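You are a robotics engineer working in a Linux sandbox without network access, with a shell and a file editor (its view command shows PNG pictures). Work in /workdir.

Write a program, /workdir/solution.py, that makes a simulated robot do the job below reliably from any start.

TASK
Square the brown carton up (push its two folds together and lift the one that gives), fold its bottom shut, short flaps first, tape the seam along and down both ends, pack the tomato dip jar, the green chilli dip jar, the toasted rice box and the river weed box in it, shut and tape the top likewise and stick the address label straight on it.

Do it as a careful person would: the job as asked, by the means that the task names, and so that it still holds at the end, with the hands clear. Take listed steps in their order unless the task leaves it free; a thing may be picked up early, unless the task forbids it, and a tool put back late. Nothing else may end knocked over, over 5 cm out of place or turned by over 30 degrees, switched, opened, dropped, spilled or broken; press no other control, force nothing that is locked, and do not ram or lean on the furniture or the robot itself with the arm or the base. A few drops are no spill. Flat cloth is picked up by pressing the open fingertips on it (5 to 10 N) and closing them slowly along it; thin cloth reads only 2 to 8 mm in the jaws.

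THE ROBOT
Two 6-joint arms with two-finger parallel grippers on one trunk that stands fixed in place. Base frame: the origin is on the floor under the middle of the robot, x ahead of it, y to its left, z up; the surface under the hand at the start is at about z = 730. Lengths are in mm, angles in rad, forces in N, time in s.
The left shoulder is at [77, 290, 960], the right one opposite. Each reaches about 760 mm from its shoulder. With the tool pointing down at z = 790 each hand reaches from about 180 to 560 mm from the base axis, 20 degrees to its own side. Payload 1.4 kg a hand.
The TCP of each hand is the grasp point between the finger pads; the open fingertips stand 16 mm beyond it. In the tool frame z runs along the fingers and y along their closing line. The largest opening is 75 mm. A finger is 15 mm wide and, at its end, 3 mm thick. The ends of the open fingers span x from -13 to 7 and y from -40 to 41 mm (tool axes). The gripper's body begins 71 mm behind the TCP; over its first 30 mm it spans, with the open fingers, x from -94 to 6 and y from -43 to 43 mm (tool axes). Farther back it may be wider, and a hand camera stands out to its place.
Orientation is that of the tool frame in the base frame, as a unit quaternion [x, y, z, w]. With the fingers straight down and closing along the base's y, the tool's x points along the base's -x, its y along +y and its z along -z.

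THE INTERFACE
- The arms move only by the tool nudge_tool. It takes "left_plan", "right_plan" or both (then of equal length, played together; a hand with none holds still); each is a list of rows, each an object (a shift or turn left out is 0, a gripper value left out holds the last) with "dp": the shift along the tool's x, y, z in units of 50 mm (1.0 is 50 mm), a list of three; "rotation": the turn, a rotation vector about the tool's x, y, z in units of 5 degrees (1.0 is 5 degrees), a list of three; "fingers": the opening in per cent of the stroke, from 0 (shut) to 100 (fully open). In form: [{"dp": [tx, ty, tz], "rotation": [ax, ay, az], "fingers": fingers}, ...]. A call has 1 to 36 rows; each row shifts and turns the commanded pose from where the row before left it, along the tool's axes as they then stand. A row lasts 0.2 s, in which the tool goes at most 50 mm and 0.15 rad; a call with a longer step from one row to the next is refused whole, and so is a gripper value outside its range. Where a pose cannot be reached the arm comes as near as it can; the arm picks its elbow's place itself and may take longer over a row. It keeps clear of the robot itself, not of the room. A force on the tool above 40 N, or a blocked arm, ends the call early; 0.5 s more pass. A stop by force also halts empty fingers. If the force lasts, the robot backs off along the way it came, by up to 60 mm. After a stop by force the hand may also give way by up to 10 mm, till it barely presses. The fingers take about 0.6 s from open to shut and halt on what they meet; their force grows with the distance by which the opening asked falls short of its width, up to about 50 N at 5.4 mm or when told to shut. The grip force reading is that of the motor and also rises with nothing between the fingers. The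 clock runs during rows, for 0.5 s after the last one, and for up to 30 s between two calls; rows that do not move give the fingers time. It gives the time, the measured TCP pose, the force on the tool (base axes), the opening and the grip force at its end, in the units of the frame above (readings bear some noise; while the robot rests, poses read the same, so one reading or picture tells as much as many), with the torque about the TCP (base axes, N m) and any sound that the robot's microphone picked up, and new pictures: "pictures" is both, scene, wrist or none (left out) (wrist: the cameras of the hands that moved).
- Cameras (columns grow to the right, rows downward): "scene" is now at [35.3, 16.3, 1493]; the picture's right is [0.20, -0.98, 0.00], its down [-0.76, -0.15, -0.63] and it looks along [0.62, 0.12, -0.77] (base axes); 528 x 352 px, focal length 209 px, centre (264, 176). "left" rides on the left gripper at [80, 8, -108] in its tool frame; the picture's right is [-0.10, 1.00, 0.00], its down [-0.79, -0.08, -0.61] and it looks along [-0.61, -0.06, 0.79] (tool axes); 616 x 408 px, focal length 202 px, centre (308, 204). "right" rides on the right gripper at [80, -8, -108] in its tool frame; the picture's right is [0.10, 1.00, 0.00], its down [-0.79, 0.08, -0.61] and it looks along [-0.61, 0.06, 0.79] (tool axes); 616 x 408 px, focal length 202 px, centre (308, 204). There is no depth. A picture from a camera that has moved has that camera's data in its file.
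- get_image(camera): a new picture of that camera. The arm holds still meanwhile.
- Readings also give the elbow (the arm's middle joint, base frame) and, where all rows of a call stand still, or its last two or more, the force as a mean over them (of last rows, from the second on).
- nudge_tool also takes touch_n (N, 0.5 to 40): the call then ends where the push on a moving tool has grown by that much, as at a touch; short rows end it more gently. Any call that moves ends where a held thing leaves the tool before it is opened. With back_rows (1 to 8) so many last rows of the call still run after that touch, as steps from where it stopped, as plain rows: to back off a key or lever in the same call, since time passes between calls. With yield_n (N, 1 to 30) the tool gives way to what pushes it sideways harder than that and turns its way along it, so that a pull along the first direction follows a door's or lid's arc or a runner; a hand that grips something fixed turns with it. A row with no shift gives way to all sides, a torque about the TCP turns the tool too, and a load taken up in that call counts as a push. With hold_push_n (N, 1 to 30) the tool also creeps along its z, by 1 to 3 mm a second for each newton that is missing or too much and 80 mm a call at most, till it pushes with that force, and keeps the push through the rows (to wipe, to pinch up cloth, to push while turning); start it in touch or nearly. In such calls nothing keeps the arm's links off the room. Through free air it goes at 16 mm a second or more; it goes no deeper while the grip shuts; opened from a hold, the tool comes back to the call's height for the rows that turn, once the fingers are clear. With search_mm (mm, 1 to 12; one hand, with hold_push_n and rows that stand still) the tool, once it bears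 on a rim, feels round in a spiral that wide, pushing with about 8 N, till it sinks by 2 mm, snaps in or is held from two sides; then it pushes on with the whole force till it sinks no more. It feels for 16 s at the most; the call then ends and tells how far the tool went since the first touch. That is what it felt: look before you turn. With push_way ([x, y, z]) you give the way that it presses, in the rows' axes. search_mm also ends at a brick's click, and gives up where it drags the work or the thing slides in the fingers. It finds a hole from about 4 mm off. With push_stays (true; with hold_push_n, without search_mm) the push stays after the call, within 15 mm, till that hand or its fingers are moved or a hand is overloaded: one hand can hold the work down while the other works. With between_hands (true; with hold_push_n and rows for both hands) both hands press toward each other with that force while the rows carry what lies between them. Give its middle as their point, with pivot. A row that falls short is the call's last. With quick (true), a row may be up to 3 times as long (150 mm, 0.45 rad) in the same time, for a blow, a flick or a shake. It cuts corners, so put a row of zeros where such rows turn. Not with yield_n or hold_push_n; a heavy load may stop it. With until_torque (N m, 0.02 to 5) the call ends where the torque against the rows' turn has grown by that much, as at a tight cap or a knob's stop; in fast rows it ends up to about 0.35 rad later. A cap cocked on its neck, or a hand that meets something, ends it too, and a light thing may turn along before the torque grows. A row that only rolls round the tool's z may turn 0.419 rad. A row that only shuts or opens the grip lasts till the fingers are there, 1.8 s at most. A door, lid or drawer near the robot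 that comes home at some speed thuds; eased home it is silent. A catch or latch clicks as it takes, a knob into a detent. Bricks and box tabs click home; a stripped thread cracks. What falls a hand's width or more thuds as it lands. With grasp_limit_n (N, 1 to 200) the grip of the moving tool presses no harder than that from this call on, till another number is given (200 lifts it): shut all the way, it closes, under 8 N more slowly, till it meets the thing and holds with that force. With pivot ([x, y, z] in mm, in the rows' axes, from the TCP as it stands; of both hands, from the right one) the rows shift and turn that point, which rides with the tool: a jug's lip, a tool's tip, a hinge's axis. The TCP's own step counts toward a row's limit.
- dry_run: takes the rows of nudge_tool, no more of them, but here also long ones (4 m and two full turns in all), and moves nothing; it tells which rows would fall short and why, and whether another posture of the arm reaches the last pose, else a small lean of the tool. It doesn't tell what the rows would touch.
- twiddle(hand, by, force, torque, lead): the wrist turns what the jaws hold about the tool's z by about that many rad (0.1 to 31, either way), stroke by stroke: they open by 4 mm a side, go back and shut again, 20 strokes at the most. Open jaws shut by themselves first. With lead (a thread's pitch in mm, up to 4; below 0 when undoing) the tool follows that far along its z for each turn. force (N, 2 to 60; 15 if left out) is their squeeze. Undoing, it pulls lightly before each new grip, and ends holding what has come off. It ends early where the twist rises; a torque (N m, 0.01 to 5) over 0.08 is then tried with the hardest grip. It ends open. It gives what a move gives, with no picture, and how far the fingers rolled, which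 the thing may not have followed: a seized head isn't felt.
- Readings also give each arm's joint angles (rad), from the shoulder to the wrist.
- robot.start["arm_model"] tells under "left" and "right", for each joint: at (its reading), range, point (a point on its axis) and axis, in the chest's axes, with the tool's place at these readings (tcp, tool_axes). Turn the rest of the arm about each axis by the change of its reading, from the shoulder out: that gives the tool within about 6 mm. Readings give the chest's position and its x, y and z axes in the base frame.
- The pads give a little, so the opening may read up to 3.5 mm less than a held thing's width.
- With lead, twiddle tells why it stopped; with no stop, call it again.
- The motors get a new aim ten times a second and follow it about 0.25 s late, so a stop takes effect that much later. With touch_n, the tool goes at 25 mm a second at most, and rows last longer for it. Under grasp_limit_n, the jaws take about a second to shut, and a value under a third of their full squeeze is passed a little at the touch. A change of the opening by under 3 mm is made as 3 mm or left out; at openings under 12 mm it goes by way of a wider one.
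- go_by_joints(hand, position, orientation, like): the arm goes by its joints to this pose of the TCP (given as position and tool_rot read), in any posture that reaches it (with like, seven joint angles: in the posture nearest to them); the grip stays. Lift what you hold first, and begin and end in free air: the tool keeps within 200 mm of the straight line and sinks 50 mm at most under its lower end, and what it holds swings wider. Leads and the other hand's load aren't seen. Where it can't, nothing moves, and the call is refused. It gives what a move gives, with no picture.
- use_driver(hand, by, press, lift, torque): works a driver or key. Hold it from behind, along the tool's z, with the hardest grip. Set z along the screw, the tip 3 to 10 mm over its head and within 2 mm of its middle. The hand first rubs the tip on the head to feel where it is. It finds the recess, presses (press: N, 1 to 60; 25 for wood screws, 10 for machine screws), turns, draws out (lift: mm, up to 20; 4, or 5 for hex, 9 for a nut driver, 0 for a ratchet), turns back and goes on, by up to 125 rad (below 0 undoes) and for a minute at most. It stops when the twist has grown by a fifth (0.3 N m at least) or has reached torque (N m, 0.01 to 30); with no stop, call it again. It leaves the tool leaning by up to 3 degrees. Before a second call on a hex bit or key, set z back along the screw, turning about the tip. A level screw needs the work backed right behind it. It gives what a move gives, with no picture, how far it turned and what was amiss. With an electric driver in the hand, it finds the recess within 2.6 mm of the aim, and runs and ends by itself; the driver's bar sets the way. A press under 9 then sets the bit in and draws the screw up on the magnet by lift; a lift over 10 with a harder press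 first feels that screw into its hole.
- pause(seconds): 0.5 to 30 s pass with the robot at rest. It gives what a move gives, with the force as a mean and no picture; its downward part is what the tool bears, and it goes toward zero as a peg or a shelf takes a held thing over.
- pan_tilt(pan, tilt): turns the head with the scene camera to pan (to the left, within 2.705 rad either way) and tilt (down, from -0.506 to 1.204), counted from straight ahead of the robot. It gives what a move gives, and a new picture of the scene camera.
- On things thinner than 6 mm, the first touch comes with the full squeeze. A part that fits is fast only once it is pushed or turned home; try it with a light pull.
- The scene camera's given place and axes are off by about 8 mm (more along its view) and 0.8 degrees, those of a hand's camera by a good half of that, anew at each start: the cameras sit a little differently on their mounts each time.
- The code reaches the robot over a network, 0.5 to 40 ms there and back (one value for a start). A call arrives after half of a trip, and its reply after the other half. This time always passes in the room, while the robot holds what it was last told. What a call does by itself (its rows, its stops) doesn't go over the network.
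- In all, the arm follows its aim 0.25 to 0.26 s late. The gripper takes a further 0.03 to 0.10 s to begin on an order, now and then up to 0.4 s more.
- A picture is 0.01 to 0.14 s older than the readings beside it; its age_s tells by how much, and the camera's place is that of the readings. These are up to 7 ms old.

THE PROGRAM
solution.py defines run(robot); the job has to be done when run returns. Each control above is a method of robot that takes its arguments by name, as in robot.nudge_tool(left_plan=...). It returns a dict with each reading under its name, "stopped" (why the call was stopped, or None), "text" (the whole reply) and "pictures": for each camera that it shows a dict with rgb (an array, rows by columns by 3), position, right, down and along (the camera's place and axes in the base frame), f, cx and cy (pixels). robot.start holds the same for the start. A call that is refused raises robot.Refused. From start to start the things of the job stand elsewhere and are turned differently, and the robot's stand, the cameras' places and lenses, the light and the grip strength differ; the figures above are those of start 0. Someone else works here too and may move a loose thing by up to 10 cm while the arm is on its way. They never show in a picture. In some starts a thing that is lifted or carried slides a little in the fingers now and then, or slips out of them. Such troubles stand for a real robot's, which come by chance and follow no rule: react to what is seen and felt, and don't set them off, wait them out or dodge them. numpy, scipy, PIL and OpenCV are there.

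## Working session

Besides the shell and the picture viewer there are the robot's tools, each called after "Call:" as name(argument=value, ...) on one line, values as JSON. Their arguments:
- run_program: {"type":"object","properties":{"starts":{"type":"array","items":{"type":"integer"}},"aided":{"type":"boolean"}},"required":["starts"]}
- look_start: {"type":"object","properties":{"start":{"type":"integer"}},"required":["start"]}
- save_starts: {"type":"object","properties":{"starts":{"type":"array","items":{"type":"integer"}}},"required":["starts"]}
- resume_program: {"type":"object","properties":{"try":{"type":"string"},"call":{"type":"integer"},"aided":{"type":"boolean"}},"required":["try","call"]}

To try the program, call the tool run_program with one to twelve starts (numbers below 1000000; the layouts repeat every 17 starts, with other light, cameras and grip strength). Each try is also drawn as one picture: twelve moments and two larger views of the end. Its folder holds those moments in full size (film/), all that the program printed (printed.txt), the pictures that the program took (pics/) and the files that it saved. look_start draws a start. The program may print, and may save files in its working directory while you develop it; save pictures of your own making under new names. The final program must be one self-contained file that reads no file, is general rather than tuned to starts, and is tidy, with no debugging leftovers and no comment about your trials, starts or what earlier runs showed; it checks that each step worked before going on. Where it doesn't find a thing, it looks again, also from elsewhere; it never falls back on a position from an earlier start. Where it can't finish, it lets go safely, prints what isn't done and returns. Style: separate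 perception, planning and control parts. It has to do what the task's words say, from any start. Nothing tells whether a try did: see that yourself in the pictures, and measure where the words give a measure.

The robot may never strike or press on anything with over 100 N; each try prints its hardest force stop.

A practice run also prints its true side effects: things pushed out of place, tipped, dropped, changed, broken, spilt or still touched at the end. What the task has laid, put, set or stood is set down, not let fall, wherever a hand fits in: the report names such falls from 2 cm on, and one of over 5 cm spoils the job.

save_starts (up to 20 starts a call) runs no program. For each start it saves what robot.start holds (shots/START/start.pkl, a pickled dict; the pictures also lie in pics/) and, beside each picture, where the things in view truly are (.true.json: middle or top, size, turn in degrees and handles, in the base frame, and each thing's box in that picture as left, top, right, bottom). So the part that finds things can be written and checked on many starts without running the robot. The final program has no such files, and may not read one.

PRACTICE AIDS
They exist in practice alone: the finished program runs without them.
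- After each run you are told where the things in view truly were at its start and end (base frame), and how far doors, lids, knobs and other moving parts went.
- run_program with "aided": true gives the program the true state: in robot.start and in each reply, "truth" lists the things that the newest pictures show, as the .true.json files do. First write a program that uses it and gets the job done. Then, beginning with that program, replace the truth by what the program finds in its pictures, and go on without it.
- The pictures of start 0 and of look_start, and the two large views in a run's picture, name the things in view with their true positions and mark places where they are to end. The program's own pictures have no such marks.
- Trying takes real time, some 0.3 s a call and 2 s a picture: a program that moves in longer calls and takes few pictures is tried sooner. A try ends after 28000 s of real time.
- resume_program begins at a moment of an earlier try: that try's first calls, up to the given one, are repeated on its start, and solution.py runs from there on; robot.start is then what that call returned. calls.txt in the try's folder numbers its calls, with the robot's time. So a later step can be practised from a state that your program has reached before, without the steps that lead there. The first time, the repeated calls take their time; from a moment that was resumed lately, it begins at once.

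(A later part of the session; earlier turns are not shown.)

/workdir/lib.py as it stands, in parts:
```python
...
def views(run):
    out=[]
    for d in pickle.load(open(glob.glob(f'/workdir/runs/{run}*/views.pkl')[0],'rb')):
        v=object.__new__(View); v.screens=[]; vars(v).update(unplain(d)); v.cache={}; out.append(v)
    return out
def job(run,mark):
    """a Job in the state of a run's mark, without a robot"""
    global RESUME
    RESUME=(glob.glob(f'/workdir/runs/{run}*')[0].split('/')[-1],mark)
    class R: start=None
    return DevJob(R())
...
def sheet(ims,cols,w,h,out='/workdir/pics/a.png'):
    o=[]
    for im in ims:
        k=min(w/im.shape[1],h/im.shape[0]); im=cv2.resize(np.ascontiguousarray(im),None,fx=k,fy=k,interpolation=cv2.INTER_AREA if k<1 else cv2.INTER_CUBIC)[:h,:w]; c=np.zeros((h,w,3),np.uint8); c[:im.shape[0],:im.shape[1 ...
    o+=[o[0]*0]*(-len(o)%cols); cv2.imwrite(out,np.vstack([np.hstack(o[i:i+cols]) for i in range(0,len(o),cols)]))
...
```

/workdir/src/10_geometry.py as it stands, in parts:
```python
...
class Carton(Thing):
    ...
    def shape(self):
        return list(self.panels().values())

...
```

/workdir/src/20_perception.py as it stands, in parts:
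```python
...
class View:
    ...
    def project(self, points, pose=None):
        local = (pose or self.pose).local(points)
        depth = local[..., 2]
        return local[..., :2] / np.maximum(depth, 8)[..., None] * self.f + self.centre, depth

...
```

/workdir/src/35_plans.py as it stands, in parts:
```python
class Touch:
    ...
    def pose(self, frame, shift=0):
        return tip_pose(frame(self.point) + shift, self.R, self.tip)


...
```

```bash
cd /workdir && awk -F'[][]' '$2>=1017 && $2<=1078' runs/111_start11/log.txt | cut -c1-230 | awk 'NR<6 || /plan|find|!!|>>/ || NR>32'
```

```text
[1017]      R [ 467. -519.  807.] lag[-1. -4. -1.] w54.6
[1019] find ['right'] tape g [ 523. -458.  730.] yaw 39 | moved [-0. -0.  0.] | TRUE [([527.0, -457.0, 759.0], 39.0, 0)]
[1020]      R [ 467. -521.  805.] lag[-1. -3.  0.] w54.6
[1021]      R [ 466. -524.  806.] lag[ 0. -0. -0.] w54.6
[1022]      R [ 484. -512.  767.] lag[-1.  2. -6.] w54.6
[1028] plan shutting 0.0s Touch([70.  0.  0.] z[ 34. -41. -85.] x[-54.  65. -53.])
[1032] find ['left'] carton [ 485. -131.  778.] yaw -50 Y[  0.  -1. 100.] sh 90 Fb=90 Ft=44 Rb=90 Rt=76 Bb=90 Bt=41 Lb=90 Lt=77 | moved [-2.  4. -0.] | TRUE carton [ 488. -135.  780.] yaw -50 Y[ -0.  -0. 100.] sh 90 Ft=47 Rb=90 Rt
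[1052] plan check_grip 0.0s True
[1053]      L [449. -87. 836.] lag[-6.  6. -5.] p[  0.   0. -10.] F[0. 0. 9.] w24.4 R [ 632. -277.  966.] lag[ 0. -1. -6.] w21.8
[1054]      L [449. -87. 836.] lag[-6.  6. -5.] p[  0.   0. -10.] F[0. 0. 7.] w24.4 R [ 618. -259.  963.] lag[-2. -0. -4.] w21.8
[1055]      L [449. -87. 835.] lag[-5.  5. -4.] p[  0.  -0. -10.] F[-2.  0.  9.] w24.4 R [ 617. -258.  961.] lag[-1. -1. -1.] p[-0.  0.  0.] F[-1. -0. -5.] w21.8
[1056]      L [449. -87. 835.] lag[-6.  5. -4.] p[  0.  -1. -10.] F[0. 0. 9.] w24.4 R [ 617. -257.  961.] lag[-2. -1. -1.] p[-1.  1.  0.] F[ 2. -1. -4.] w21.8
[1057]      L [449. -87. 835.] lag[-6.  5. -4.] p[  1.  -1. -10.] F[-1. -0.  9.] w24.4 R [ 617. -258.  960.] lag[-1. -0. -0.] p[-1.  1.  0.] F[ 3. -1. -4.] w21.8
[1058]      L [448. -87. 834.] lag[-5.  5. -3.] p[  1.  -1. -10.] F[-1.  0.  8.] w24.4 R [ 617. -259.  960.] lag[-1. -0. -1.] p[-1.  2.  0.] F[ 2. -0. -4.] w21.8
[1059]      L [448. -86. 834.] lag[-5.  4. -4.] p[  1.  -1. -10.] F[0. 0. 9.] w24.4 R [ 616. -259.  961.] lag[-0.  0. -1.] p[-2.  2.  0.] F[ 4. -2. -4.] w21.8
[1060]      L [448. -86. 834.] lag[-5.  4. -3.] p[  1.  -2. -10.] F[-0. -1.  9.] w24.4 R [ 616. -259.  962.] lag[-1.  1. -3.] p[-2.  2.  0.] F[ 1. -2. -6.] w21.8
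[1061]      L [447. -86. 834.] lag[-4.  4. -4.] p[  2.  -2. -10.] F[ 0.  1. 10.] w24.4 R [ 617. -260.  962.] lag[-1.  1. -3.] p[-2.  3.  0.] F[ 4. -3. -4.] w21.8
[1062]    >> heard: rip
[1062]      L [448. -86. 835.] lag[-4.  5. -4.] p[  2.  -2. -10.] F[-2.  1.  8.] w24.4 R [ 618. -260.  963.] lag[-2.  1. -3.] p[-3.  3.  0.] F[ 4. -5. -3.] w21.8 J0.12@4
[1063]      L [447. -85. 834.] lag[-3.  3. -3.] p[  2.  -2. -10.] F[-2.  1.  9.] w24.4 R [ 618. -260.  963.] lag[-2.  2. -3.] p[-3.  3.  0.] F[ 4. -4. -2.] w21.8 J0.13@4
[1064]      L [446. -85. 833.] lag[-3.  4. -3.] p[  2.  -3. -10.] F[-3.  2.  9.] w24.4 R [ 618. -260.  964.] lag[-3.  2. -4.] p[-3.  4.  0.] F[ 5. -4. -4.] w21.8 J0.14@4
[1065]      L [447. -85. 834.] lag[-3.  4. -3.] p[  3.  -3. -10.] F[-2.  2.  8.] w24.4 R [ 619. -260.  963.] lag[-3.  2. -4.] p[-4.  4.  0.] F[ 6. -5. -3.] w21.8 J0.15@4
[1066]    >> heard: snap, rip
[1066]      L [447. -85. 834.] lag[-3.  3. -3.] p[  3.  -3. -10.] F[-2.  3.  8.] w24.4 R [ 619. -261.  980.] lag[-4.  2.  3.] p[-4.  4.  0.] F[ 8. -5. -5.] w21.8 J0.16@4
[1067]    >> heard: rip
[1067]      L [447. -85. 834.] lag[-3.  3. -3.] p[  3.  -3. -10.] F[-2.  1.  8.] w24.4 R [ 619. -261. 1004.] lag[-3.  3.  2.] p[-4.  4.  0.] F[ 0. -3. -6.] w21.8 J0.16@4
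[1068]      L [446. -87. 834.] lag[-2.  5. -3.] p[  2.  -2. -10.] F[-0.  1.  6.] w24.4 R [ 617. -261. 1006.] lag[-2.  2.  0.] p[-3.  3.  0.] F[ 4. -4. -5.] w21.8 J0.14@4
[1069]      L [448. -86. 834.] lag[-4.  4. -3.] p[  2.  -2. -10.] F[-2.  2.  8.] w24.4 R [ 616. -260. 1005.] lag[-0.  1.  2.] p[-2.  3.  0.] F[ 1. -2. -6.] w21.8
[1070]      L [448. -86. 835.] lag[-5.  4. -4.] p[  1.  -1. -10.] F[ 1. -1.  9.] w24.4 R [ 615. -258. 1006.] lag[ 1. -0.  1.] p[-1.  2.  0.] F[ 3. -2. -3.] w21.8
[1071]      L [448. -87. 835.] lag[-5.  5. -4.] p[  1.  -1. -10.] F[-1.  1.  8.] w24.4 R [ 615. -258. 1006.] lag[ 0. -1.  1.] p[-1.  1.  0.] F[-1. -0. -6.] w21.8
[1072]      L [449. -87. 835.] lag[-5.  5. -4.] p[  0.   0. -10.] F[ 1. -0. 10.] w24.4 J0.12@3 R [ 618. -260. 1008.] lag[-2.  1. -1.] w21.8
[1073]      L [449. -87. 835.] lag[-5.  5. -4.] p[  0.   0. -10.] F[ 2. -1.  8.] w24.2 J0.12@3 R [ 623. -263. 1053.] lag[-6.  2. -9.] w21.8
[1074]      L [449. -87. 835.] lag[-5.  5. -4.] p[  0.   0. -10.] F[ 1. -1.  9.] w24.2 J0.12@3 R [ 611. -254. 1045.] lag[-14.  17.  -2.] w21.8
[1074] !! tape2 Trouble('the roller left its way') tape:2965 lead_gun:2995 roll:3028
[1075]      L [449. -86. 844.] lag[ 0. -1. -9.] w24.2 R [ 613. -255. 1051.] lag[-2.  1. -6.] w21.8
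[1076]      R [ 615. -258. 1095.] lag[-4.  4. -9.] w21.8
[1077]      L [434. -71. 948.] lag[0. 2. 0.] w24.2
[1078]      L [239. 431. 989.] lag[-4.  1. -4.] w24.2
```

```bash
cd /workdir && f=runs/111_start11/log.txt; show() { awk -F'[][]' -v a=$1 -v b=$2 '$2>=a && $2<=b' $f | sed -E 's/L \[[^R]*R /R /' | cut -c1-130; }; show 1162 1171; echo; show 1262 1269; echo; show 1338 1343; echo; grep -n "snap\|taped_share" $f | cut -c1-80 | tr '\n' ' '; echo; show 372 392
```

```text
[1162]      R [ 615. -258.  963.] lag[-2.  1. -3.] p[-3.  4.  0.] F[-0. -4. -5.] w21.8 J0.15@4
[1163]    >> heard: snap, rip
[1163]      R [ 614. -259.  981.] lag[-2.  2.  2.] p[-3.  4.  0.] F[ 4. -4. -5.] w21.8 J0.16@4
[1164]    >> heard: rip
[1164]      R [ 616. -259. 1001.] lag[-3.  2.  6.] p[-3.  4.  0.] F[ 3. -4. -5.] w21.8 J0.16@4
[1165]      R [ 613. -258. 1003.] lag[-1.  1.  4.] p[-3.  3.  0.] F[ 2. -3. -5.] w21.8 J0.13@4
[1166]      R [ 613. -258. 1004.] lag[0. 1. 3.] p[-2.  3.  0.] F[ 3. -3. -4.] w21.8
[1167]      R [ 612. -257. 1006.] lag[1. 0. 1.] p[-1.  2.  0.] F[ 3. -3. -3.] w21.8
[1168]      R [ 611. -256. 1005.] lag[ 2. -1.  2.] p[-1.  1.  0.] F[-2. -1. -6.] w21.8
[1169]      R [ 612. -257. 1007.] lag[1. 1. 0.] w21.8
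[1170]      R [ 619. -260. 1052.] lag[-4.  2. -8.] w21.8
[1171]      R [ 607. -250. 1046.] lag[-12.  16.  -2.] w21.8
[1171] !! tape2 Trouble('the roller left its way') tape:2965 lead_gun:2995 roll:3028

[1262]    >> heard: rip
[1262]      R [ 615. -260.  999.] lag[-5.  2.  5.] p[-3.  4.  1.] F[ 4. -5. -6.] w21.8 J0.16@4
[1263]      R [ 614. -259. 1000.] lag[-3.  1.  3.] p[-3.  3.  1.] F[ 2. -3. -5.] w21.8 J0.14@4
[1264]      R [ 613. -259. 1000.] lag[-2.  1.  3.] p[-2.  3.  0.] F[ 3. -3. -4.] w21.8
[1265]      R [ 612. -258. 1000.] lag[-1. -0.  4.] p[-1.  2.  0.] F[ 2. -2. -5.] w21.8
[1266]      R [ 611. -259. 1001.] lag[-0.  1.  3.] p[-1.  1.  0.] F[-3. -0. -5.] w21.8
[1267]      R [ 612. -258. 1003.] lag[-2.  0.  1.] w21.8
[1268]      R [ 617. -262. 1043.] lag[-5.  2. -3.] w21.8
[1269]      R [ 608. -251. 1038.] lag[-15.  15.   2.] w21.8
[1269] !! tape2 Trouble('the roller left its way') tape:2965 lead_gun:2995 roll:3028

[1338]      R [ 613. -256. 1003.] lag[ 0.  0. -1.] p[-2.  3.  0.] F[ 2. -3. -4.] w21.8
[1339]      R [ 612. -256. 1003.] lag[ 1. -0. -0.] p[-1.  2.  0.] F[ 2. -3. -4.] w21.8
[1340]      R [ 612. -254. 1002.] lag[ 1. -2.  0.] p[-1.  1.  0.] F[ 1. -2. -4.] w21.8
[1341]      R [ 614. -255. 1008.] lag[-2. -1. -6.] w21.8
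[1342]      R [ 619. -258. 1049.] lag[ -4.  -0. -10.] w21.8
[1343]      R [ 606. -248. 1046.] lag[-12.  15.  -6.] w21.8
[1343] !! tape2 Trouble('the roller left its way') tape:2965 lead_gun:2995 roll:3028

383:[421]    >> heard: snap 400:[440] plan taped_share 0.0s 1.0 402:[442] plan taped_share 0.0s 1.0 405:[445] plan taped_share 0.0s 0.25 534:[571]    >> heard: snap 552:[591] plan taped_share 0.0s 1.0 554:[594] plan taped_share 0.0s 1.0 557:[597] plan taped_share 0.0s 1.0 999:[1066]    >> heard: snap, rip 1015:[1080]    >> heard: snap 1091:[1163]    >> heard: snap, rip 1107:[1177]    >> heard: snap 1184:[1261]    >> heard: snap, rip 1197:[1271]    >> heard: snap 1258:[1335]    >> heard: snap, rip 1274:[1349]    >> heard: snap 
[372]      R [ 610. -261. 1033.] lag[-0.  1. -2.] p[-2.  2.  0.] F[ 1. -2. -5.] w21.8
[373]      R [ 610. -261. 1035.] lag[-1.  1. -3.] p[-2.  2.  0.] F[ 6. -4. -3.] w21.8
[374]      R [ 611. -261. 1034.] lag[-1.  1. -2.] p[-3.  3.  0.] F[ 3. -3. -3.] w21.8
[375]      R [ 611. -261. 1035.] lag[-2.  1. -3.] p[-3.  3.  0.] F[ 3. -4. -4.] w21.8 J0.12@4
[376]      R [ 611. -262. 1035.] lag[-2.  2. -4.] p[-3.  4.  0.] F[ 3. -5. -3.] w21.8 J0.13@4
[377]      R [ 612. -262. 1036.] lag[-2.  2. -5.] p[-4.  4.  0.] F[ 6. -5. -3.] w21.8 J0.14@4
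[378]    >> heard: rip
[378]      R [ 612. -262. 1056.] lag[-2.  2. -0.] p[-4.  4.  0.] F[ 3. -4. -5.] w21.8 J0.14@4
[379]    >> heard: rip
[379]      R [ 610. -262. 1083.] lag[-1.  2. -4.] p[-4.  4.  0.] F[-0. -3. -6.] w21.8 J0.14@4
[380]      R [ 610. -261. 1082.] lag[-0.  1. -3.] p[-3.  3.  0.] F[ 0. -3. -6.] w21.8 J0.12@4
[381]      R [ 609. -260. 1082.] lag[ 0. -0. -4.] p[-2.  2.  0.] F[ 4. -3. -3.] w21.8
[382]      R [ 609. -259. 1082.] lag[-0. -1. -3.] p[-1.  2.  0.] F[ 0. -1. -4.] w21.8
[383]      R [ 609. -258. 1082.] lag[ 0. -2. -3.] p[-1.  1.  0.] F[-1. -1. -5.] w21.8
[384]      R [ 608. -258. 1081.] lag[ 1. -2. -3.] w21.8
[385]      R [ 609. -260. 1122.] lag[ 2. -2. -7.] w21.8
[386]      R [ 591. -238. 1118.] lag[-1. -0. -3.] w21.8
[387]      R [ 591. -238. 1107.] lag[-0. -0. -2.] w21.8
[388]      R [ 591. -240. 1103.] lag[-0.  1.  1.] p[-0.  0. -2.] F[ 2. -1. -0.] w21.8
[389]    >> heard: rip
[389]      R [ 592. -240. 1104.] lag[-1.  1.  1.] p[-0.  0. -5.] F[-0. -1.  0.] w21.8
[390]      R [ 592. -240. 1103.] lag[-1.  1.  2.] p[-0.  0. -8.] F[-1. -1. -0.] w21.8
[391]    >> heard: rip
[391]      R [ 567. -210. 1110.] lag[-6.  6. -2.] p[-0.  0. -8.] F[ 2. -1.  3.] w21.8
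[392]    >> heard: rip, rip
[392]      R [ 528. -166. 1112.] lag[-3.  1. -1.] p[-0.  1. -8.] F[ 3. -1.  4.] w21.8
```

```bash
cd /workdir && ls runs | tail -12 | tr '\n' ' '; for f in runs/10[789]_start5/log.txt; do echo $f; grep -n "snap" $f | head; done; f=runs/109_start5/log.txt; grep -n "plan stroke\|plan shutting\|plan steadying" $f runs/111_start11/log.txt | cut -c1-170;  n=$(grep -n "check_grip" $f | head -1 | cut -d: -f1); sed -n "$((n+10)),$((n+36))p" $f | sed -E 's/ F\[[^]]*\]//g' | cut -c1-150
```

```text
106_start5 107_start5 108_start5 109_start5 110_start1 110_start5 111_start11 111_start3 111_start7 111_start9 112_start9 113_start9 runs/107_start5/log.txt
runs/108_start5/log.txt
50:[890]    >> heard: snap, rip
105:[934]    >> heard: snap, rip
118:[946]    >> heard: snap
runs/109_start5/log.txt
51:[893]    >> heard: snap, rip
107:[937]    >> heard: snap, rip
110:[939]    >> heard: snap
runs/109_start5/log.txt:1:[840] plan stroke 0.0s Stroke(Hold(right <[-62. -16.  27.] x[85. -0. 53.] z[ 53.  -0. -85.]> 55) 66.0)
runs/109_start5/log.txt:12:[852] plan shutting 0.0s Touch([70.  0.  0.] z[ 34. -41. -85.] x[-54.  66. -53.])
runs/109_start5/log.txt:93:[925] plan steadying 0.5s Touch([ 50. -50.   0.] z[ -6. -97. -24.] x[-100.    4.    7.])
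runs/111_start11/log.txt:266:[311] plan stroke 0.0s Stroke(Hold(right <[-62. -16.  27.] x[94. -0. 34.] z[ 34.  -0. -94.]> 55) 66.0)
runs/111_start11/log.txt:295:[341] plan shutting 0.0s Touch([85.  0.  0.] z[ 35. -40. -85.] x[-56.  64. -53.])
runs/111_start11/log.txt:368:[407] plan steadying 0.3s Touch([ 50. -50.   0.] z[-14. -88. -45.] x[-99.  15.   1.])
runs/111_start11/log.txt:432:[474] plan stroke 0.0s Stroke(Hold(right <[-62. -16.  27.] x[94. -0. 34.] z[ 34.  -0. -94.]> 55) 74.0)
runs/111_start11/log.txt:446:[490] plan shutting 0.0s Touch([70.  0.  0.] z[ 34. -40. -85.] x[-55.  65. -53.])
runs/111_start11/log.txt:517:[556] plan steadying 0.3s Touch([ 50. -50.   0.] z[-12. -88. -45.] x[-99.  13.   1.])
runs/111_start11/log.txt:952:[1016] plan stroke 0.0s Stroke(Hold(right <[-62. -16.  27.] x[90. -0. 44.] z[ 44.  -0. -90.]> 55) 58.0)
runs/111_start11/log.txt:963:[1028] plan shutting 0.0s Touch([70.  0.  0.] z[ 34. -41. -85.] x[-54.  65. -53.])
runs/111_start11/log.txt:1044:[1112] plan stroke 0.0s Stroke(Hold(right <[-62. -16.  27.] x[90. -0. 44.] z[ 44.  -0. -90.]> 55) 58.0)
runs/111_start11/log.txt:1056:[1126] plan shutting 0.0s Touch([70.  0.  0.] z[ 33. -41. -85.] x[-53.  66. -53.])
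runs/111_start11/log.txt:1134:[1207] plan stroke 0.1s Stroke(Hold(right <[-62. -16.  27.] x[90. -0. 44.] z[ 44.  -0. -90.]> 55) 58.0)
runs/111_start11/log.txt:1148:[1223] plan shutting 0.0s Touch([70.  0.  0.] z[ 34. -41. -85.] x[-54.  66. -53.])
runs/111_start11/log.txt:1210:[1286] plan stroke 0.1s Stroke(Hold(right <[-62. -16.  27.] x[90. -0. 44.] z[ 44.  -0. -90.]> 55) 58.0)
runs/111_start11/log.txt:1223:[1299] plan shutting 0.0s Touch([70.  0.  0.] z[ 34. -41. -85.] x[-54.  66. -53.])
[889]    >> heard: rip
[889]      L [ 458. -117.  834.] lag[-4.  5. -4.] p[  2.  -2. -10.] w24.6 R [ 622. -292.  960.] lag[-0.  1. -5.] p[-3.  3.  0.] w21.8 J0.12@4
[890]      L [ 458. -117.  834.] lag[-3.  5. -3.] p[  2.  -3. -10.] w24.6 R [ 622. -292.  960.] lag[-1.  1. -6.] p[-3.  3.  0.] w21.8 J0.13@4
[891]    >> heard: rip
[891]      L [ 457. -117.  834.] lag[-3.  5. -3.] p[  2.  -3. -10.] w24.6 R [ 622. -293.  961.] lag[-1.  1. -6.] p[-3.  4.  0.] w21.8 J0.14@4
[892]      L [ 457. -117.  834.] lag[-3.  5. -3.] p[  3.  -3. -10.] w24.6 R [ 622. -293.  959.] lag[-0.  1. -5.] p[-3.  4.  0.] w21.8 J0.16@4
[893]    >> heard: snap, rip
[893]      L [ 457. -117.  834.] lag[-3.  5. -3.] p[  3.  -3. -10.] w24.6 R [ 622. -293.  980.] lag[-1.  1. -2.] p[-3.  4.  0.] w21.8 J0.15@4
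[894]    >> heard: rip
[894]      L [ 457. -117.  834.] lag[-3.  5. -3.] p[  3.  -3. -10.] w24.6 R [ 622. -293. 1009.] lag[-1.  1. -7.] p[-3.  4.  0.] w21.8 J0.15@4
[895]      L [ 457. -117.  834.] lag[-3.  5. -3.] p[  2.  -3. -10.] w24.6 R [ 622. -292. 1008.] lag[-0.  0. -7.] p[-3.  4.  0.] w21.8 J0.13@4
[896]      L [ 458. -117.  834.] lag[-4.  5. -3.] p[  2.  -2. -10.] w24.6 R [ 622. -292. 1007.] lag[-0. -0. -5.] p[-2.  3.  0.] w21.8 J0.11@4
[897]      L [ 459. -117.  835.] lag[-5.  5. -4.] p[  1.  -2. -10.] w24.6 R [ 620. -291. 1007.] lag[ 1. -0. -5.] p[-2.  2.  0.] w21.8
[898]      L [ 459. -118.  835.] lag[-5.  5. -4.] p[  1.  -1. -10.] w24.6 R [ 620. -290. 1007.] lag[ 2. -1. -5.] p[-1.  1.  0.] w21.8
[899]      L [ 460. -118.  835.] lag[-6.  5. -4.] p[  0.  -1. -10.] w24.6 R [ 620. -290. 1008.] lag[ 2. -1. -6.] p[-1.  1.  0.] w21.8
[900]      L [ 460. -118.  835.] lag[-6.  5. -4.] p[  0.   0. -10.] w24.6 J0.11@3 R [ 620. -292. 1005.] lag[ 2.  1. -3.] w21.8
[901]      L [ 460. -118.  835.] lag[-6.  5. -4.] p[  0.   0. -10.] w24.6 J0.11@3 R [ 621. -292. 1047.] lag[ 3. -1. -9.] w21.8
[902]      L [ 460. -118.  835.] lag[-6.  5. -4.] p[  0.   0. -10.] w24.6 J0.11@3 R [ 602. -269. 1042.] lag[ 1. -1. -4.] w21.8
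[903]      L [ 460. -118.  835.] lag[-6.  5. -4.] p[  0.   0. -10.] w24.6 J0.11@3 R [ 603. -269. 1030.] lag[ 1. -1. -3.] w21.8
[904]    >> heard: rip
[904]      L [ 460. -118.  835.] lag[-6.  5. -4.] p[  0.  -0. -10.] w24.6 J0.11@3 R [ 604. -270. 1031.] lag[-1.  0. -4.] p[-0.  0. -2.] w21.8
[905]      L [ 460. -118.  835.] lag[-6.  5. -4.] p[  0.  -0. -10.] w24.6 J0.11@3 R [ 604. -269. 1032.] lag[-0. -0. -4.] p[-0.  0. -5.] w21.8
[906]      L [ 460. -118.  835.] lag[-6.  5. -4.] p[  0.  -0. -10.] w24.4 J0.11@3 R [ 604. -269. 1031.] lag[-0. -1. -4.] p[-0.  0. -8.] w21.8
[907]    >> heard: rip
[907]      L [ 460. -118.  835.] lag[-6.  5. -4.] p[  0.  -0. -10.] w24.4 J0.11@3 R [ 582. -244. 1037.] lag[-7.  9. -6.] p[-0.  0. -8.] w21.8
[908]    >> heard: rip
[908]      L [ 460. -118.  835.] lag[-6.  5. -4.] p[  0.  -0. -10.] w24.4 J0.11@3 R [ 563. -218. 1038.] lag[-5.  4. -5.] p[-0.  0. -8.] w21.8
```

```bash
cd /workdir && cat > /tmp/s.py <<'EOF'
from lib import *
V = views('111_start11')
vs = [v for v in V if 1025 <= v.n <= 1135]
print([(v.n, v.name if hasattr(v,'name') else v.camera) for v in vs])
j = job('111_start11', 'fold2')
c = j.carton
ims = []
for v in vs:
    if v.n in (1031, 1032, 1051, 1052) or (v.n > 1074 and len(ims) < 6 and v.rgb.shape[0] == 352):
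        u = v.project(c.pose((40, 60, 0)))[0]; w = 70 if v.rgb.shape[0] == 352 else 200
        x0, y0 = int(max(0, u[0]-w*1.3)), int(max(0, u[1]-w))
        im = v.rgb[y0:y0+2*w, x0:x0+int(2.6*w), ::-1]
        ims.append(im if im.size else v.rgb[..., ::-1])
sheet(ims, 3, 520, 400)
EOF
python - < /tmp/s.py
```

```text
[(1031, 'left'), (1032, 'scene'), (1051, 'right'), (1052, 'scene'), (1092, 'scene'), (1093, 'scene'), (1094, 'scene'), (1097, 'right'), (1098, 'left'), (1099, 'scene'), (1112, 'scene'), (1117, 'right'), (1129, 'left'), (1130, 'scene')]
```

View /workdir/pics/a.png

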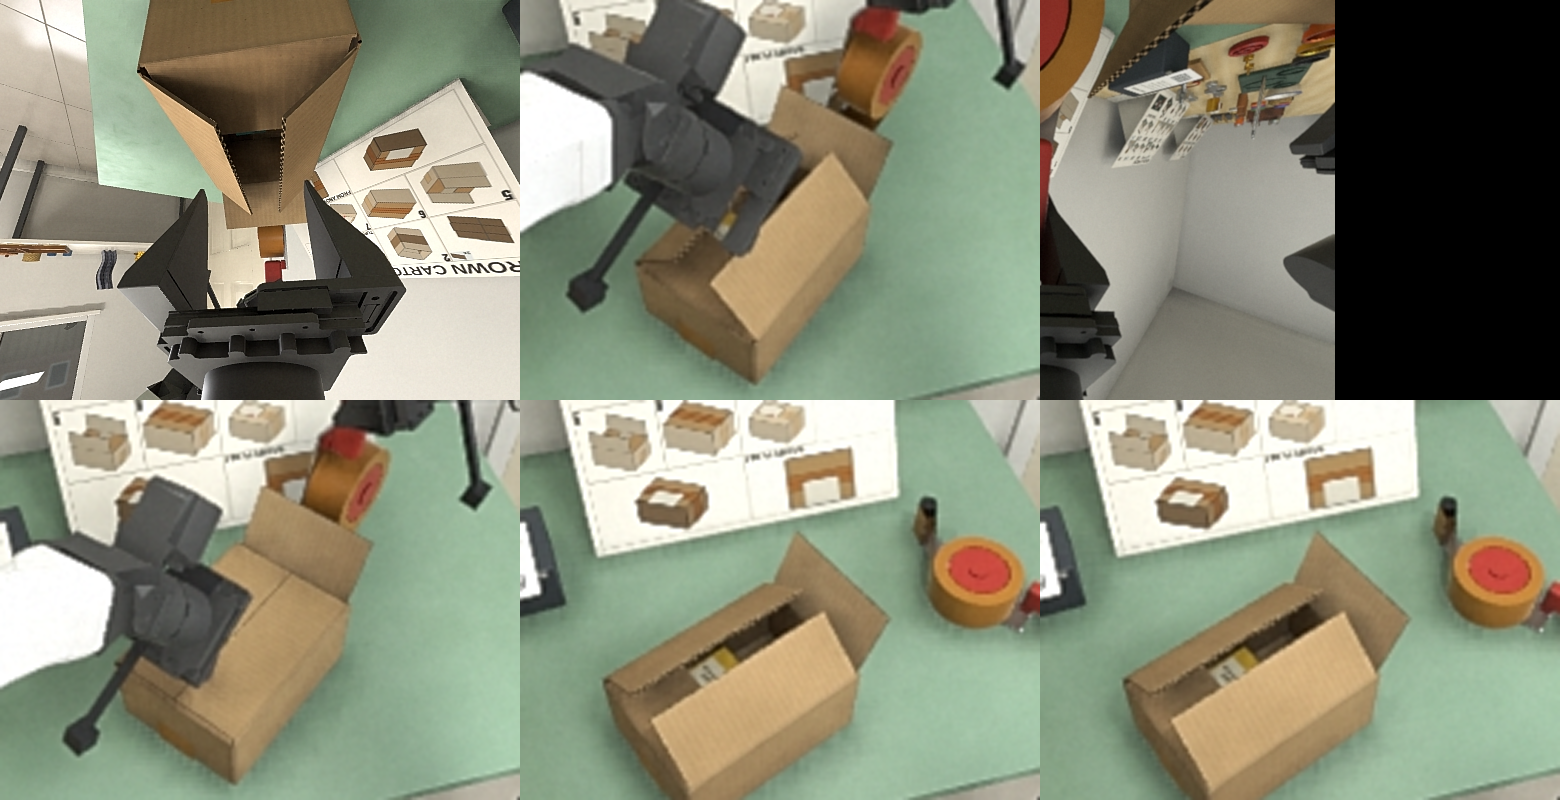

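```bash
cd /workdir; cat src/36_closing.py src/62_closing.py; awk -F'[][]' '$2>=923 && $2<=1016' runs/111_start11/log.txt | grep -E "plan|find|!!|>>" | sed -E 's/Fb=90 |Rb=90 |Bb=90 |Lb=90 //g' | cut -c1-230
```

```text
class Fold:
    """Shut fingertips on the face of a short flap, at some place along its hinge."""
    TIP = FINGER[:4].mean(0)

    def __init__(self, wall, end, along, R):
        self.wall, self.end, self.along, self.R = wall, end, along, R

    def pose(self, carton, angle, gap=0):
        """The tool's pose with the flap at an angle."""
        flap = carton.flap(self.wall, self.end, angle)
        depth = (apply(np.swapaxes(self.R, -1, -2), flap.R[:, 2]) @ (FINGER[:4] - self.TIP).T).max(-1)
        place = np.broadcast_arrays(self.along, np.interp(angle, (90, 135), (55, 64)), -Carton.CARD / 2 - depth - gap)
        return tip_pose(flap(np.stack(place, -1)), self.R, self.TIP)


class ClosingPlanner(Planner):
    """Plans the folding and the taping of the carton's upper end."""
    CREASED, HELD_DOWN, OVERBENT, TUCKED, TURNED = 92.0, 97.0, 146.0, 48.0, 76.0

    def leftward(self, wall, end):
        """The sign of the way to the left along a long flap."""
        carton = self.world["carton"]
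        return -np.sign(carton.flap(wall, end).R[:, 0] @ carton.pose.R[:, 0])

    def flap_aims(self, wall, end, alongs):
        """Places along a flap, which count away from the robot or to the right, with tool turns and their costs."""
        carton = self.world["carton"]
        along, pitch, swing, roll = grid(alongs, range(-6, 43, 6), range(-36, 37, 6), range(-120, 121, 15))
        flap, away = carton.flap(wall, end, 0), carton.flap(Carton.long_walls(end)[0], end, 0).R[:, 2]
        R = down(heading(flap.p - self.right.model.chain.base), pitch) @ rx(swing) @ rz(roll)
        cost = 0.5 * (1 + R[:, 2, 2]) + np.abs(roll) / 900 + np.abs(along - alongs[0]) / 100
        return np.sign(flap.R[:, 0] @ (away + carton.pose.R[:, 0])) * along, R, cost

    def bent_demand(self, wall, end, angle, poses):
        """The right hand's fingers may touch a flap at an angle, and nothing else. Short flaps give way under a long one."""
        covered = {(short, end): 135 for short in ("left", "right") if wall in Carton.long_walls(end)}
        carton = self.world["carton"].folded({(wall, end): angle, **covered})
        panels = {key: panel.placed(carton.pose) for key, panel in carton.panels().items()}
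        space = self.space(self.right, 0, skip=[carton.name], other=self.left.balls() if self.left.busy else None)
        space.near = [panels.pop((wall, end))]
        space.solids += panels.values()
        return Demand(space, [poses], 10, 0.2)

    def crease(self, wall, end):
        """The flat end of the right fingertips across the edge of a flap, which they take down by weight alone."""
        carton = self.world["carton"]
        along, R, cost = self.flap_aims(wall, end, (30, 50, 70, 85) if wall in Carton.long_walls(end) else (0,))
        inward = carton.flap(wall, end, 0).R[:, 2]
        cost += 2 * (R[:, :, 1] @ inward) ** 2 + 6 * R[:, 2, 0] ** 2
        touch = Touch(np.column_stack([along, 0 * along + Carton.FLAP, 0 * along - Carton.CARD / 2]), R, Fold.TIP)
        demands = [self.bent_demand(wall, end, angle, touch.pose(carton.flap(wall, end, angle)))
                   for angle in np.linspace(carton.flaps[wall, end], self.CREASED, 4)]
        row = choose(f"crease the {wall} flap", demands, cost)
        return Touch(touch.point[row], R[row], touch.tip)

    def fold(self, wall, end, target, alongs):
        """How the right hand pushes a creased flap further. If it is to hold it, it leaves room for turning the far flap."""
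        carton, far = self.world["carton"], Carton.long_walls(end)[1]
        along, R, cost = self.flap_aims(wall, end, alongs)
        folds = Fold(wall, end, along, R)
        demands = [self.bent_demand(wall, end, angle, folds.pose(carton, angle))
                   for angle in np.linspace(carton.flaps[wall, end], target, 5)]
        for angle in (20, self.TUCKED) * (target == self.HELD_DOWN):
            turned = carton.folded({(far, end): angle})
            space = Space(self.right.model, 0, [turned.panels()[far, end].placed(carton.pose)],
                          other=self.left.balls([turned.flap(far, end) * self.left.holds[1].pose]))
            demands.append(Demand(space, [folds.pose(carton, target)], 10, 0.2))
        row = choose(f"fold the {wall} flap", demands, cost)
        return Fold(wall, end, along[row], R[row])

    def flap_turn(self, wall, end):
        """The left hand's hold on the left end of a long flap, by which it turns the flap down."""
        carton = self.world["carton"].folded({("left", end): 60})
        slant, flip = grid(range(60, 91, 5), (0, 180))
        grips = self.flap_grips(self.leftward(wall, end) * 85, -self.leftward(wall, end) * slant, flip, 60)
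        way = [carton.flap(wall, end, angle) * grips for angle in (None, 42, self.TURNED)]
        demands = [Demand(self.space(self.left, 30, put=[carton], other=None), [way[0].backed(55), way[0]], 6, 0.15),
                   Demand(self.space(self.left, 20, skip=[carton.name], other=None), way + [way[1].backed(55)], 10, 0.15)]
        return Hold(self.left, grips[choose("turn a long flap down", demands, np.abs(slant - 85) / 60)], 30, 55)

    # ---------------------------------------------------------------- folding an end shut

    def fold_flaps(self, end):
        """Fold the short flaps in, then crease the long ones over them.

        The right flap is bent so far that it stays down. The left one is held down till a long flap covers it."""
        near, far = Carton.long_walls(end)
        self.keep_in_place(end)
        if self.carton.flaps[far, end] < 20 or self.carton.flaps["left", end] < 66:
            self.fold_short_flaps(far, end)
        self.crease_flap(far, end)
        self.crease_flap(near, end)

    def fold_short_flaps(self, far, end):
        plan = self.plan
        self.crease_flap("left", end)
        self.crease_flap("right", end)
        hold = self.take_flap(far, end)
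        if self.carton.flaps["right", end] < 72:
            self.leave_flap(self.push_flap("right", end, plan.OVERBENT, (52, 44)))
        fold = self.push_flap("left", end, plan.HELD_DOWN, (-30, -38))
        self.turn_flap(hold, far, end, plan.TUCKED)
        self.leave_flap(fold, 85)
        self.park(self.right)
        self.turn_flap(hold, far, end, plan.TURNED)
        self.let_flap_go(hold, far, end)

    def crease_flap(self, wall, end):
        """Take a flap down by its edge. A push from straight above neither slides the carton nor shears it."""
        key, arm = (wall, end), self.right

        def plan(carton):
            touch = self.plan.crease(*key)
            return touch, lambda carton: {arm: Go(touch.pose(carton.flap(*key), 15 * Z), 0)}

        def along_arc(angles, weight):
            return [Go(touch.pose(carton.flap(*key, angle)), push=-weight(angle) * Z, at=touch.tip) for angle in angles]

        for least in (44, 34, 34, 34):
            if self.carton.flaps[key] > least:
                return
            carton, touch = self.approach("carton", plan, spread=Carton.LOOSE)
            start, rest = carton.flaps[key], Carton.rest_after(self.plan.CREASED)
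            weight = lambda angle: np.interp(angle - start, (0, 30), (1 if start < 10 else 0.35, 1)) * carton.wall(wall)[1] / 26
            self.move(arm, [touch.pose(carton.flap(*key)), *along_arc([start], weight)], speed=50)
            self.move(arm, along_arc(np.linspace(start, self.plan.CREASED, 10)[1:], weight), speed=14)
            back = along_arc(np.linspace(self.plan.CREASED, rest, 5)[1:], lambda angle: (angle - rest) / 14)
            self.move(arm, [*back, touch.pose(carton.flap(*key, rest), 30 * Z)], speed=70)
            self.locate(self.world.put(carton.folded({key: rest})), arm, spread=Carton.LOOSE)
        raise Trouble(f"the {wall} flap could not be creased")

    def push_flap(self, wall, end, target, alongs):
        """Push a creased flap further with the right hand, while the left one holds the carton and bears that push."""
        key, arm, holder = (wall, end), self.right, self.left

        def plan(carton):
            fold = self.plan.fold(*key, target, alongs)
            return fold, lambda carton: {arm: Go(fold.pose(carton, carton.flaps[key], 15), 0)}

        start, fold = self.approach("carton", plan, spread=Carton.LOOSE)
        angle, held, extra = start.flaps[key], holder.pose.p, 0.0
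        self.move(arm, fold.pose(start, angle), speed=60)
        for _ in range(20):
            goal = min(angle + (13 if angle < 100 else 10), target + 5)
            pose, way = fold.pose(self.carton, goal), start.flap(*key, (angle + 2 * goal) / 3).R[:, 2]
            push = way * np.clip(Carton.bending_force(goal, start.flaps[key]) + extra, 0, 12)
            self.bear({arm: Go(pose, push=push),
                       holder: Go(push=-push * (1, 1, 0) - 3.5 * Z, at=holder.goal.local(pose.p) / 2)}, speed=25)
            carton = start.at(start.pose.moved((holder.pose.p - held) * (1, 1, 0)))
            angle = carton.pushed_to(*key, arm.pose)
            self.world.put(carton.folded({key: angle}))
            extra += 0.3 * np.radians(goal - angle) * 60 / arm.lead_of(way, FINGERTIP)
            if angle > target - 1.5:
                return fold
        raise Trouble(f"the {wall} flap did not go down")

    def leave_flap(self, fold, rest=None):
        """Let a pushed flap come back to where it rests, and lift the fingers off it."""
        key, carton = (fold.wall, fold.end), self.carton
        rest = rest or Carton.rest_after(carton.flaps[key])
        way = [Go(fold.pose(carton, angle), push=0 * Z) for angle in np.linspace(carton.flaps[key], rest, 4)]
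        self.move_all({self.right: way + [fold.pose(carton, rest, 40)], self.left: Go(push=-3.5 * Z, at=0 * Z)}, speed=80)
        self.world.put(carton.folded({key: rest}))

    def take_flap(self, wall, end):
        def plan(carton):
            hold = self.plan.flap_turn(wall, end)
            return hold, lambda carton: {self.left: Go(hold.hover(carton.flap(wall, end)), hold.opening)}

        carton, hold = self.approach("carton", plan, spread=Carton.LOOSE)
        self.move(self.left, carton.flap(wall, end) * hold.pose, speed=80)
        self.grip_card(hold)
        return hold

    def turn_flap(self, hold, wall, end, angle, weight=4.5):
        """Turn a gripped flap about its hinge, with some weight on it to keep the carton in place."""
        carton, now = self.carton, self.carton.gripped_at(wall, end, hold.arm.goal)
        grip = carton.flap(wall, end, now).inverse() * hold.arm.goal
        self.move(hold.arm, [Go(carton.flap(wall, end, step) * grip, push=-weight * Z, at=0 * Z)
                             for step in np.linspace(now, angle, 5)[1:]], speed=40, spin=0.22)
        self.world.put(carton.folded({(wall, end): angle}))

    def let_flap_go(self, hold, wall, end):
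        self.turn_flap(hold, wall, end, Carton.rest_after(self.carton.flaps[wall, end]), 0.0)
        self.release(Hold(hold.arm, hold.pose, 24, hold.way_in))

    def shut_flaps(self, stroke):
        """Press both long flaps down with the left hand's open fingers, and keep them down."""
        end = stroke.end

        def plan(carton):
            touch = self.plan.shutting(stroke)
            return touch, lambda carton: {self.left: Go(touch.pose(carton.seam(end), 75 * Z), 75)}

        carton, touch = self.approach("carton", plan, spread=Carton.LOOSE)
        arm, seam, opening = self.left, carton.seam(end), 75
        for _ in range(16):
            height = seam.local(arm.pose(touch.tip))[2]
            if height < 9:
                self.bear({arm: Go(touch.pose(seam), 24, self.plan.holding(0 * Z), touch.tip)}, speed=70)
                self.world.put(carton.folded({(wall, end): 90 for wall in Carton.HINGE}))
                return touch
            opening = min(opening, np.interp(height, (4, 14, 24, 32, 38), (24, 32, 46, 60, 75)))
            push = arm.push + 0.9 * arm.error(touch.tip)
            self.move(arm, Go(touch.pose(seam, (height - 14) * Z), opening, push * min(1, 10.5 / norm(push)), touch.tip), speed=70)
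        raise Trouble("the long flaps did not go down")
[923] find ['right'] river  [ 476. -141.  737.] yaw -141 | moved [ 9. -9. -0.] | TRUE [([475.0, -143.0, 755.0], -141.0, 0)]
[923] plan crease 0.0s Touch([ 0.  75.  -1.8] z[   0.    0. -100.] x[ 58. -81.   0.])
[926] find ['right'] carton [ 479. -132.  779.] yaw -52 Y[  1.  -1. 100.] sh 90 Rt=-38 | moved [-4. -3.  0.] | TRUE carton [ 482. -133.  780.] yaw -52 Y[  0.  -0. 100.] sh 90 Rt=-36 Lb=90
[934] find ['right'] carton [ 480. -131.  779.] yaw -52 Y[  1.  -1. 100.] sh 90 Rt=-38 Bt=-3 Lt=50 | moved [ 1.  1. -0.] | TRUE carton [ 482. -133.  780.] yaw -52 Y[  0.  -0. 100.] sh 90 Rt=-36 Lt=48
[934] plan crease 0.0s Touch([-0.  75.  -1.8] z[ 22.  -7. -97.] x[-39.  91. -15.])
[938] find ['right'] carton [ 479. -133.  779.] yaw -51 Y[  0.  -0. 100.] sh 90 Rt=-37 Lt=50 | moved [-1. -2. -0.] | TRUE carton [ 482. -133.  780.] yaw -52 Y[  0.  -0. 100.] sh 90 Rt=-36 Lt=48
[946] find ['right'] carton [ 479. -130.  780.] yaw -51 Y[ -1.  -1. 100.] sh 90 Rt=49 Lt=50 | moved [-0.  3.  1.] | TRUE carton [ 482. -133.  780.] yaw -52 Y[ -0.  -0. 100.] sh 90 Rt=-40 Lt=48
[946] plan flap_turn 0.0s Hold(left <[-85.  60.   0.] x[-50. -87.   0.] z[ 87. -50.   0.]> 30)
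[951] find ['left'] carton [ 478. -130.  780.] yaw -51 Y[ -0.  -1. 100.] sh 90 Rt=38 Lt=50 | moved [-0. -0.  1.] | TRUE carton [ 482. -133.  780.] yaw -52 Y[ -0.  -0. 100.] sh 90 Rt=-40 Lt=48
[956] plan fold 0.4s Fold(right -44.0 z[ 33.  37. -87.] x[ 29. -91. -28.])
[959] find ['right'] carton [ 480. -132.  779.] yaw -51 Y[ -1.   0. 100.] sh 90 Ft=4 Rt=38 Lt=48 | moved [ 2. -2. -1.] | TRUE carton [ 482. -133.  780.] yaw -52 Y[ -0.  -0. 100.] sh 90 Rt=-40 Lt=48
[970] plan fold 0.8s Fold(left -38.0 z[ -8.  44. -89.] x[-62. -73. -30.])
[974] find ['right'] carton [ 479. -131.  780.] yaw -52 Y[ -0.  -0. 100.] sh 90 Ft=3 Rt=85 Lt=49 | moved [-5.  1.  1.] | TRUE carton [ 482. -133.  780.] yaw -52 Y[ -0.   0. 100.] sh 90 Rt=-40 Lt=48
[989] plan crease 0.0s Touch([30.  75.  -1.8] z[ 34. -29. -89.] x[-78. -61. -10.])
[994] find ['right'] carton [ 486. -135.  779.] yaw -51 Y[ -2.   0. 100.] sh 90 Ft=32 Rt=82 Bt=-6 Lt=80 | moved [ 6. -4. -1.] | TRUE carton [ 487. -135.  780.] yaw -51 Y[ -0.  -0. 100.] sh 90 Ft=32 Rt=-39 Bt=-7 Lt=85
[1004] find ['right'] carton [ 485. -133.  778.] yaw -50 Y[ -0.  -0. 100.] sh 90 Ft=45 Rt=81 Bt=-6 Lt=79 | moved [-1.  2. -1.] | TRUE carton [ 488. -135.  780.] yaw -50 Y[ -0.   0. 100.] sh 90 Ft=47 Rt=-39 Bt=-7 Lt=87
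[1004] plan crease 0.2s Touch([-50.   75.   -1.8] z[ 13.  66. -74.] x[-99.  11.  -8.])
[1008] find ['right'] carton [ 485. -133.  778.] yaw -51 Y[  0.   1. 100.] sh 90 Ft=47 Rt=78 Bt=-7 Lt=77 | moved [ 1. -0.  0.] | TRUE carton [ 488. -135.  780.] yaw -50 Y[ -0.   0. 100.] sh 90 Ft=47 Rt=-39 Bt=-7 Lt=87
[1016] find ['right'] carton [ 487. -134.  778.] yaw -50 Y[  1.  -0. 100.] sh 90 Ft=48 Rt=76 Bt=44 Lt=76 | moved [ 1. -1. -0.] | TRUE carton [ 488. -135.  780.] yaw -50 Y[ -0.   0. 100.] sh 90 Ft=47 Rt=-40 Bt=47 Lt=87
[1016] plan stroke 0.0s Stroke(Hold(right <[-62. -16.  27.] x[90. -0. 44.] z[ 44.  -0. -90.]> 55) 58.0)
```

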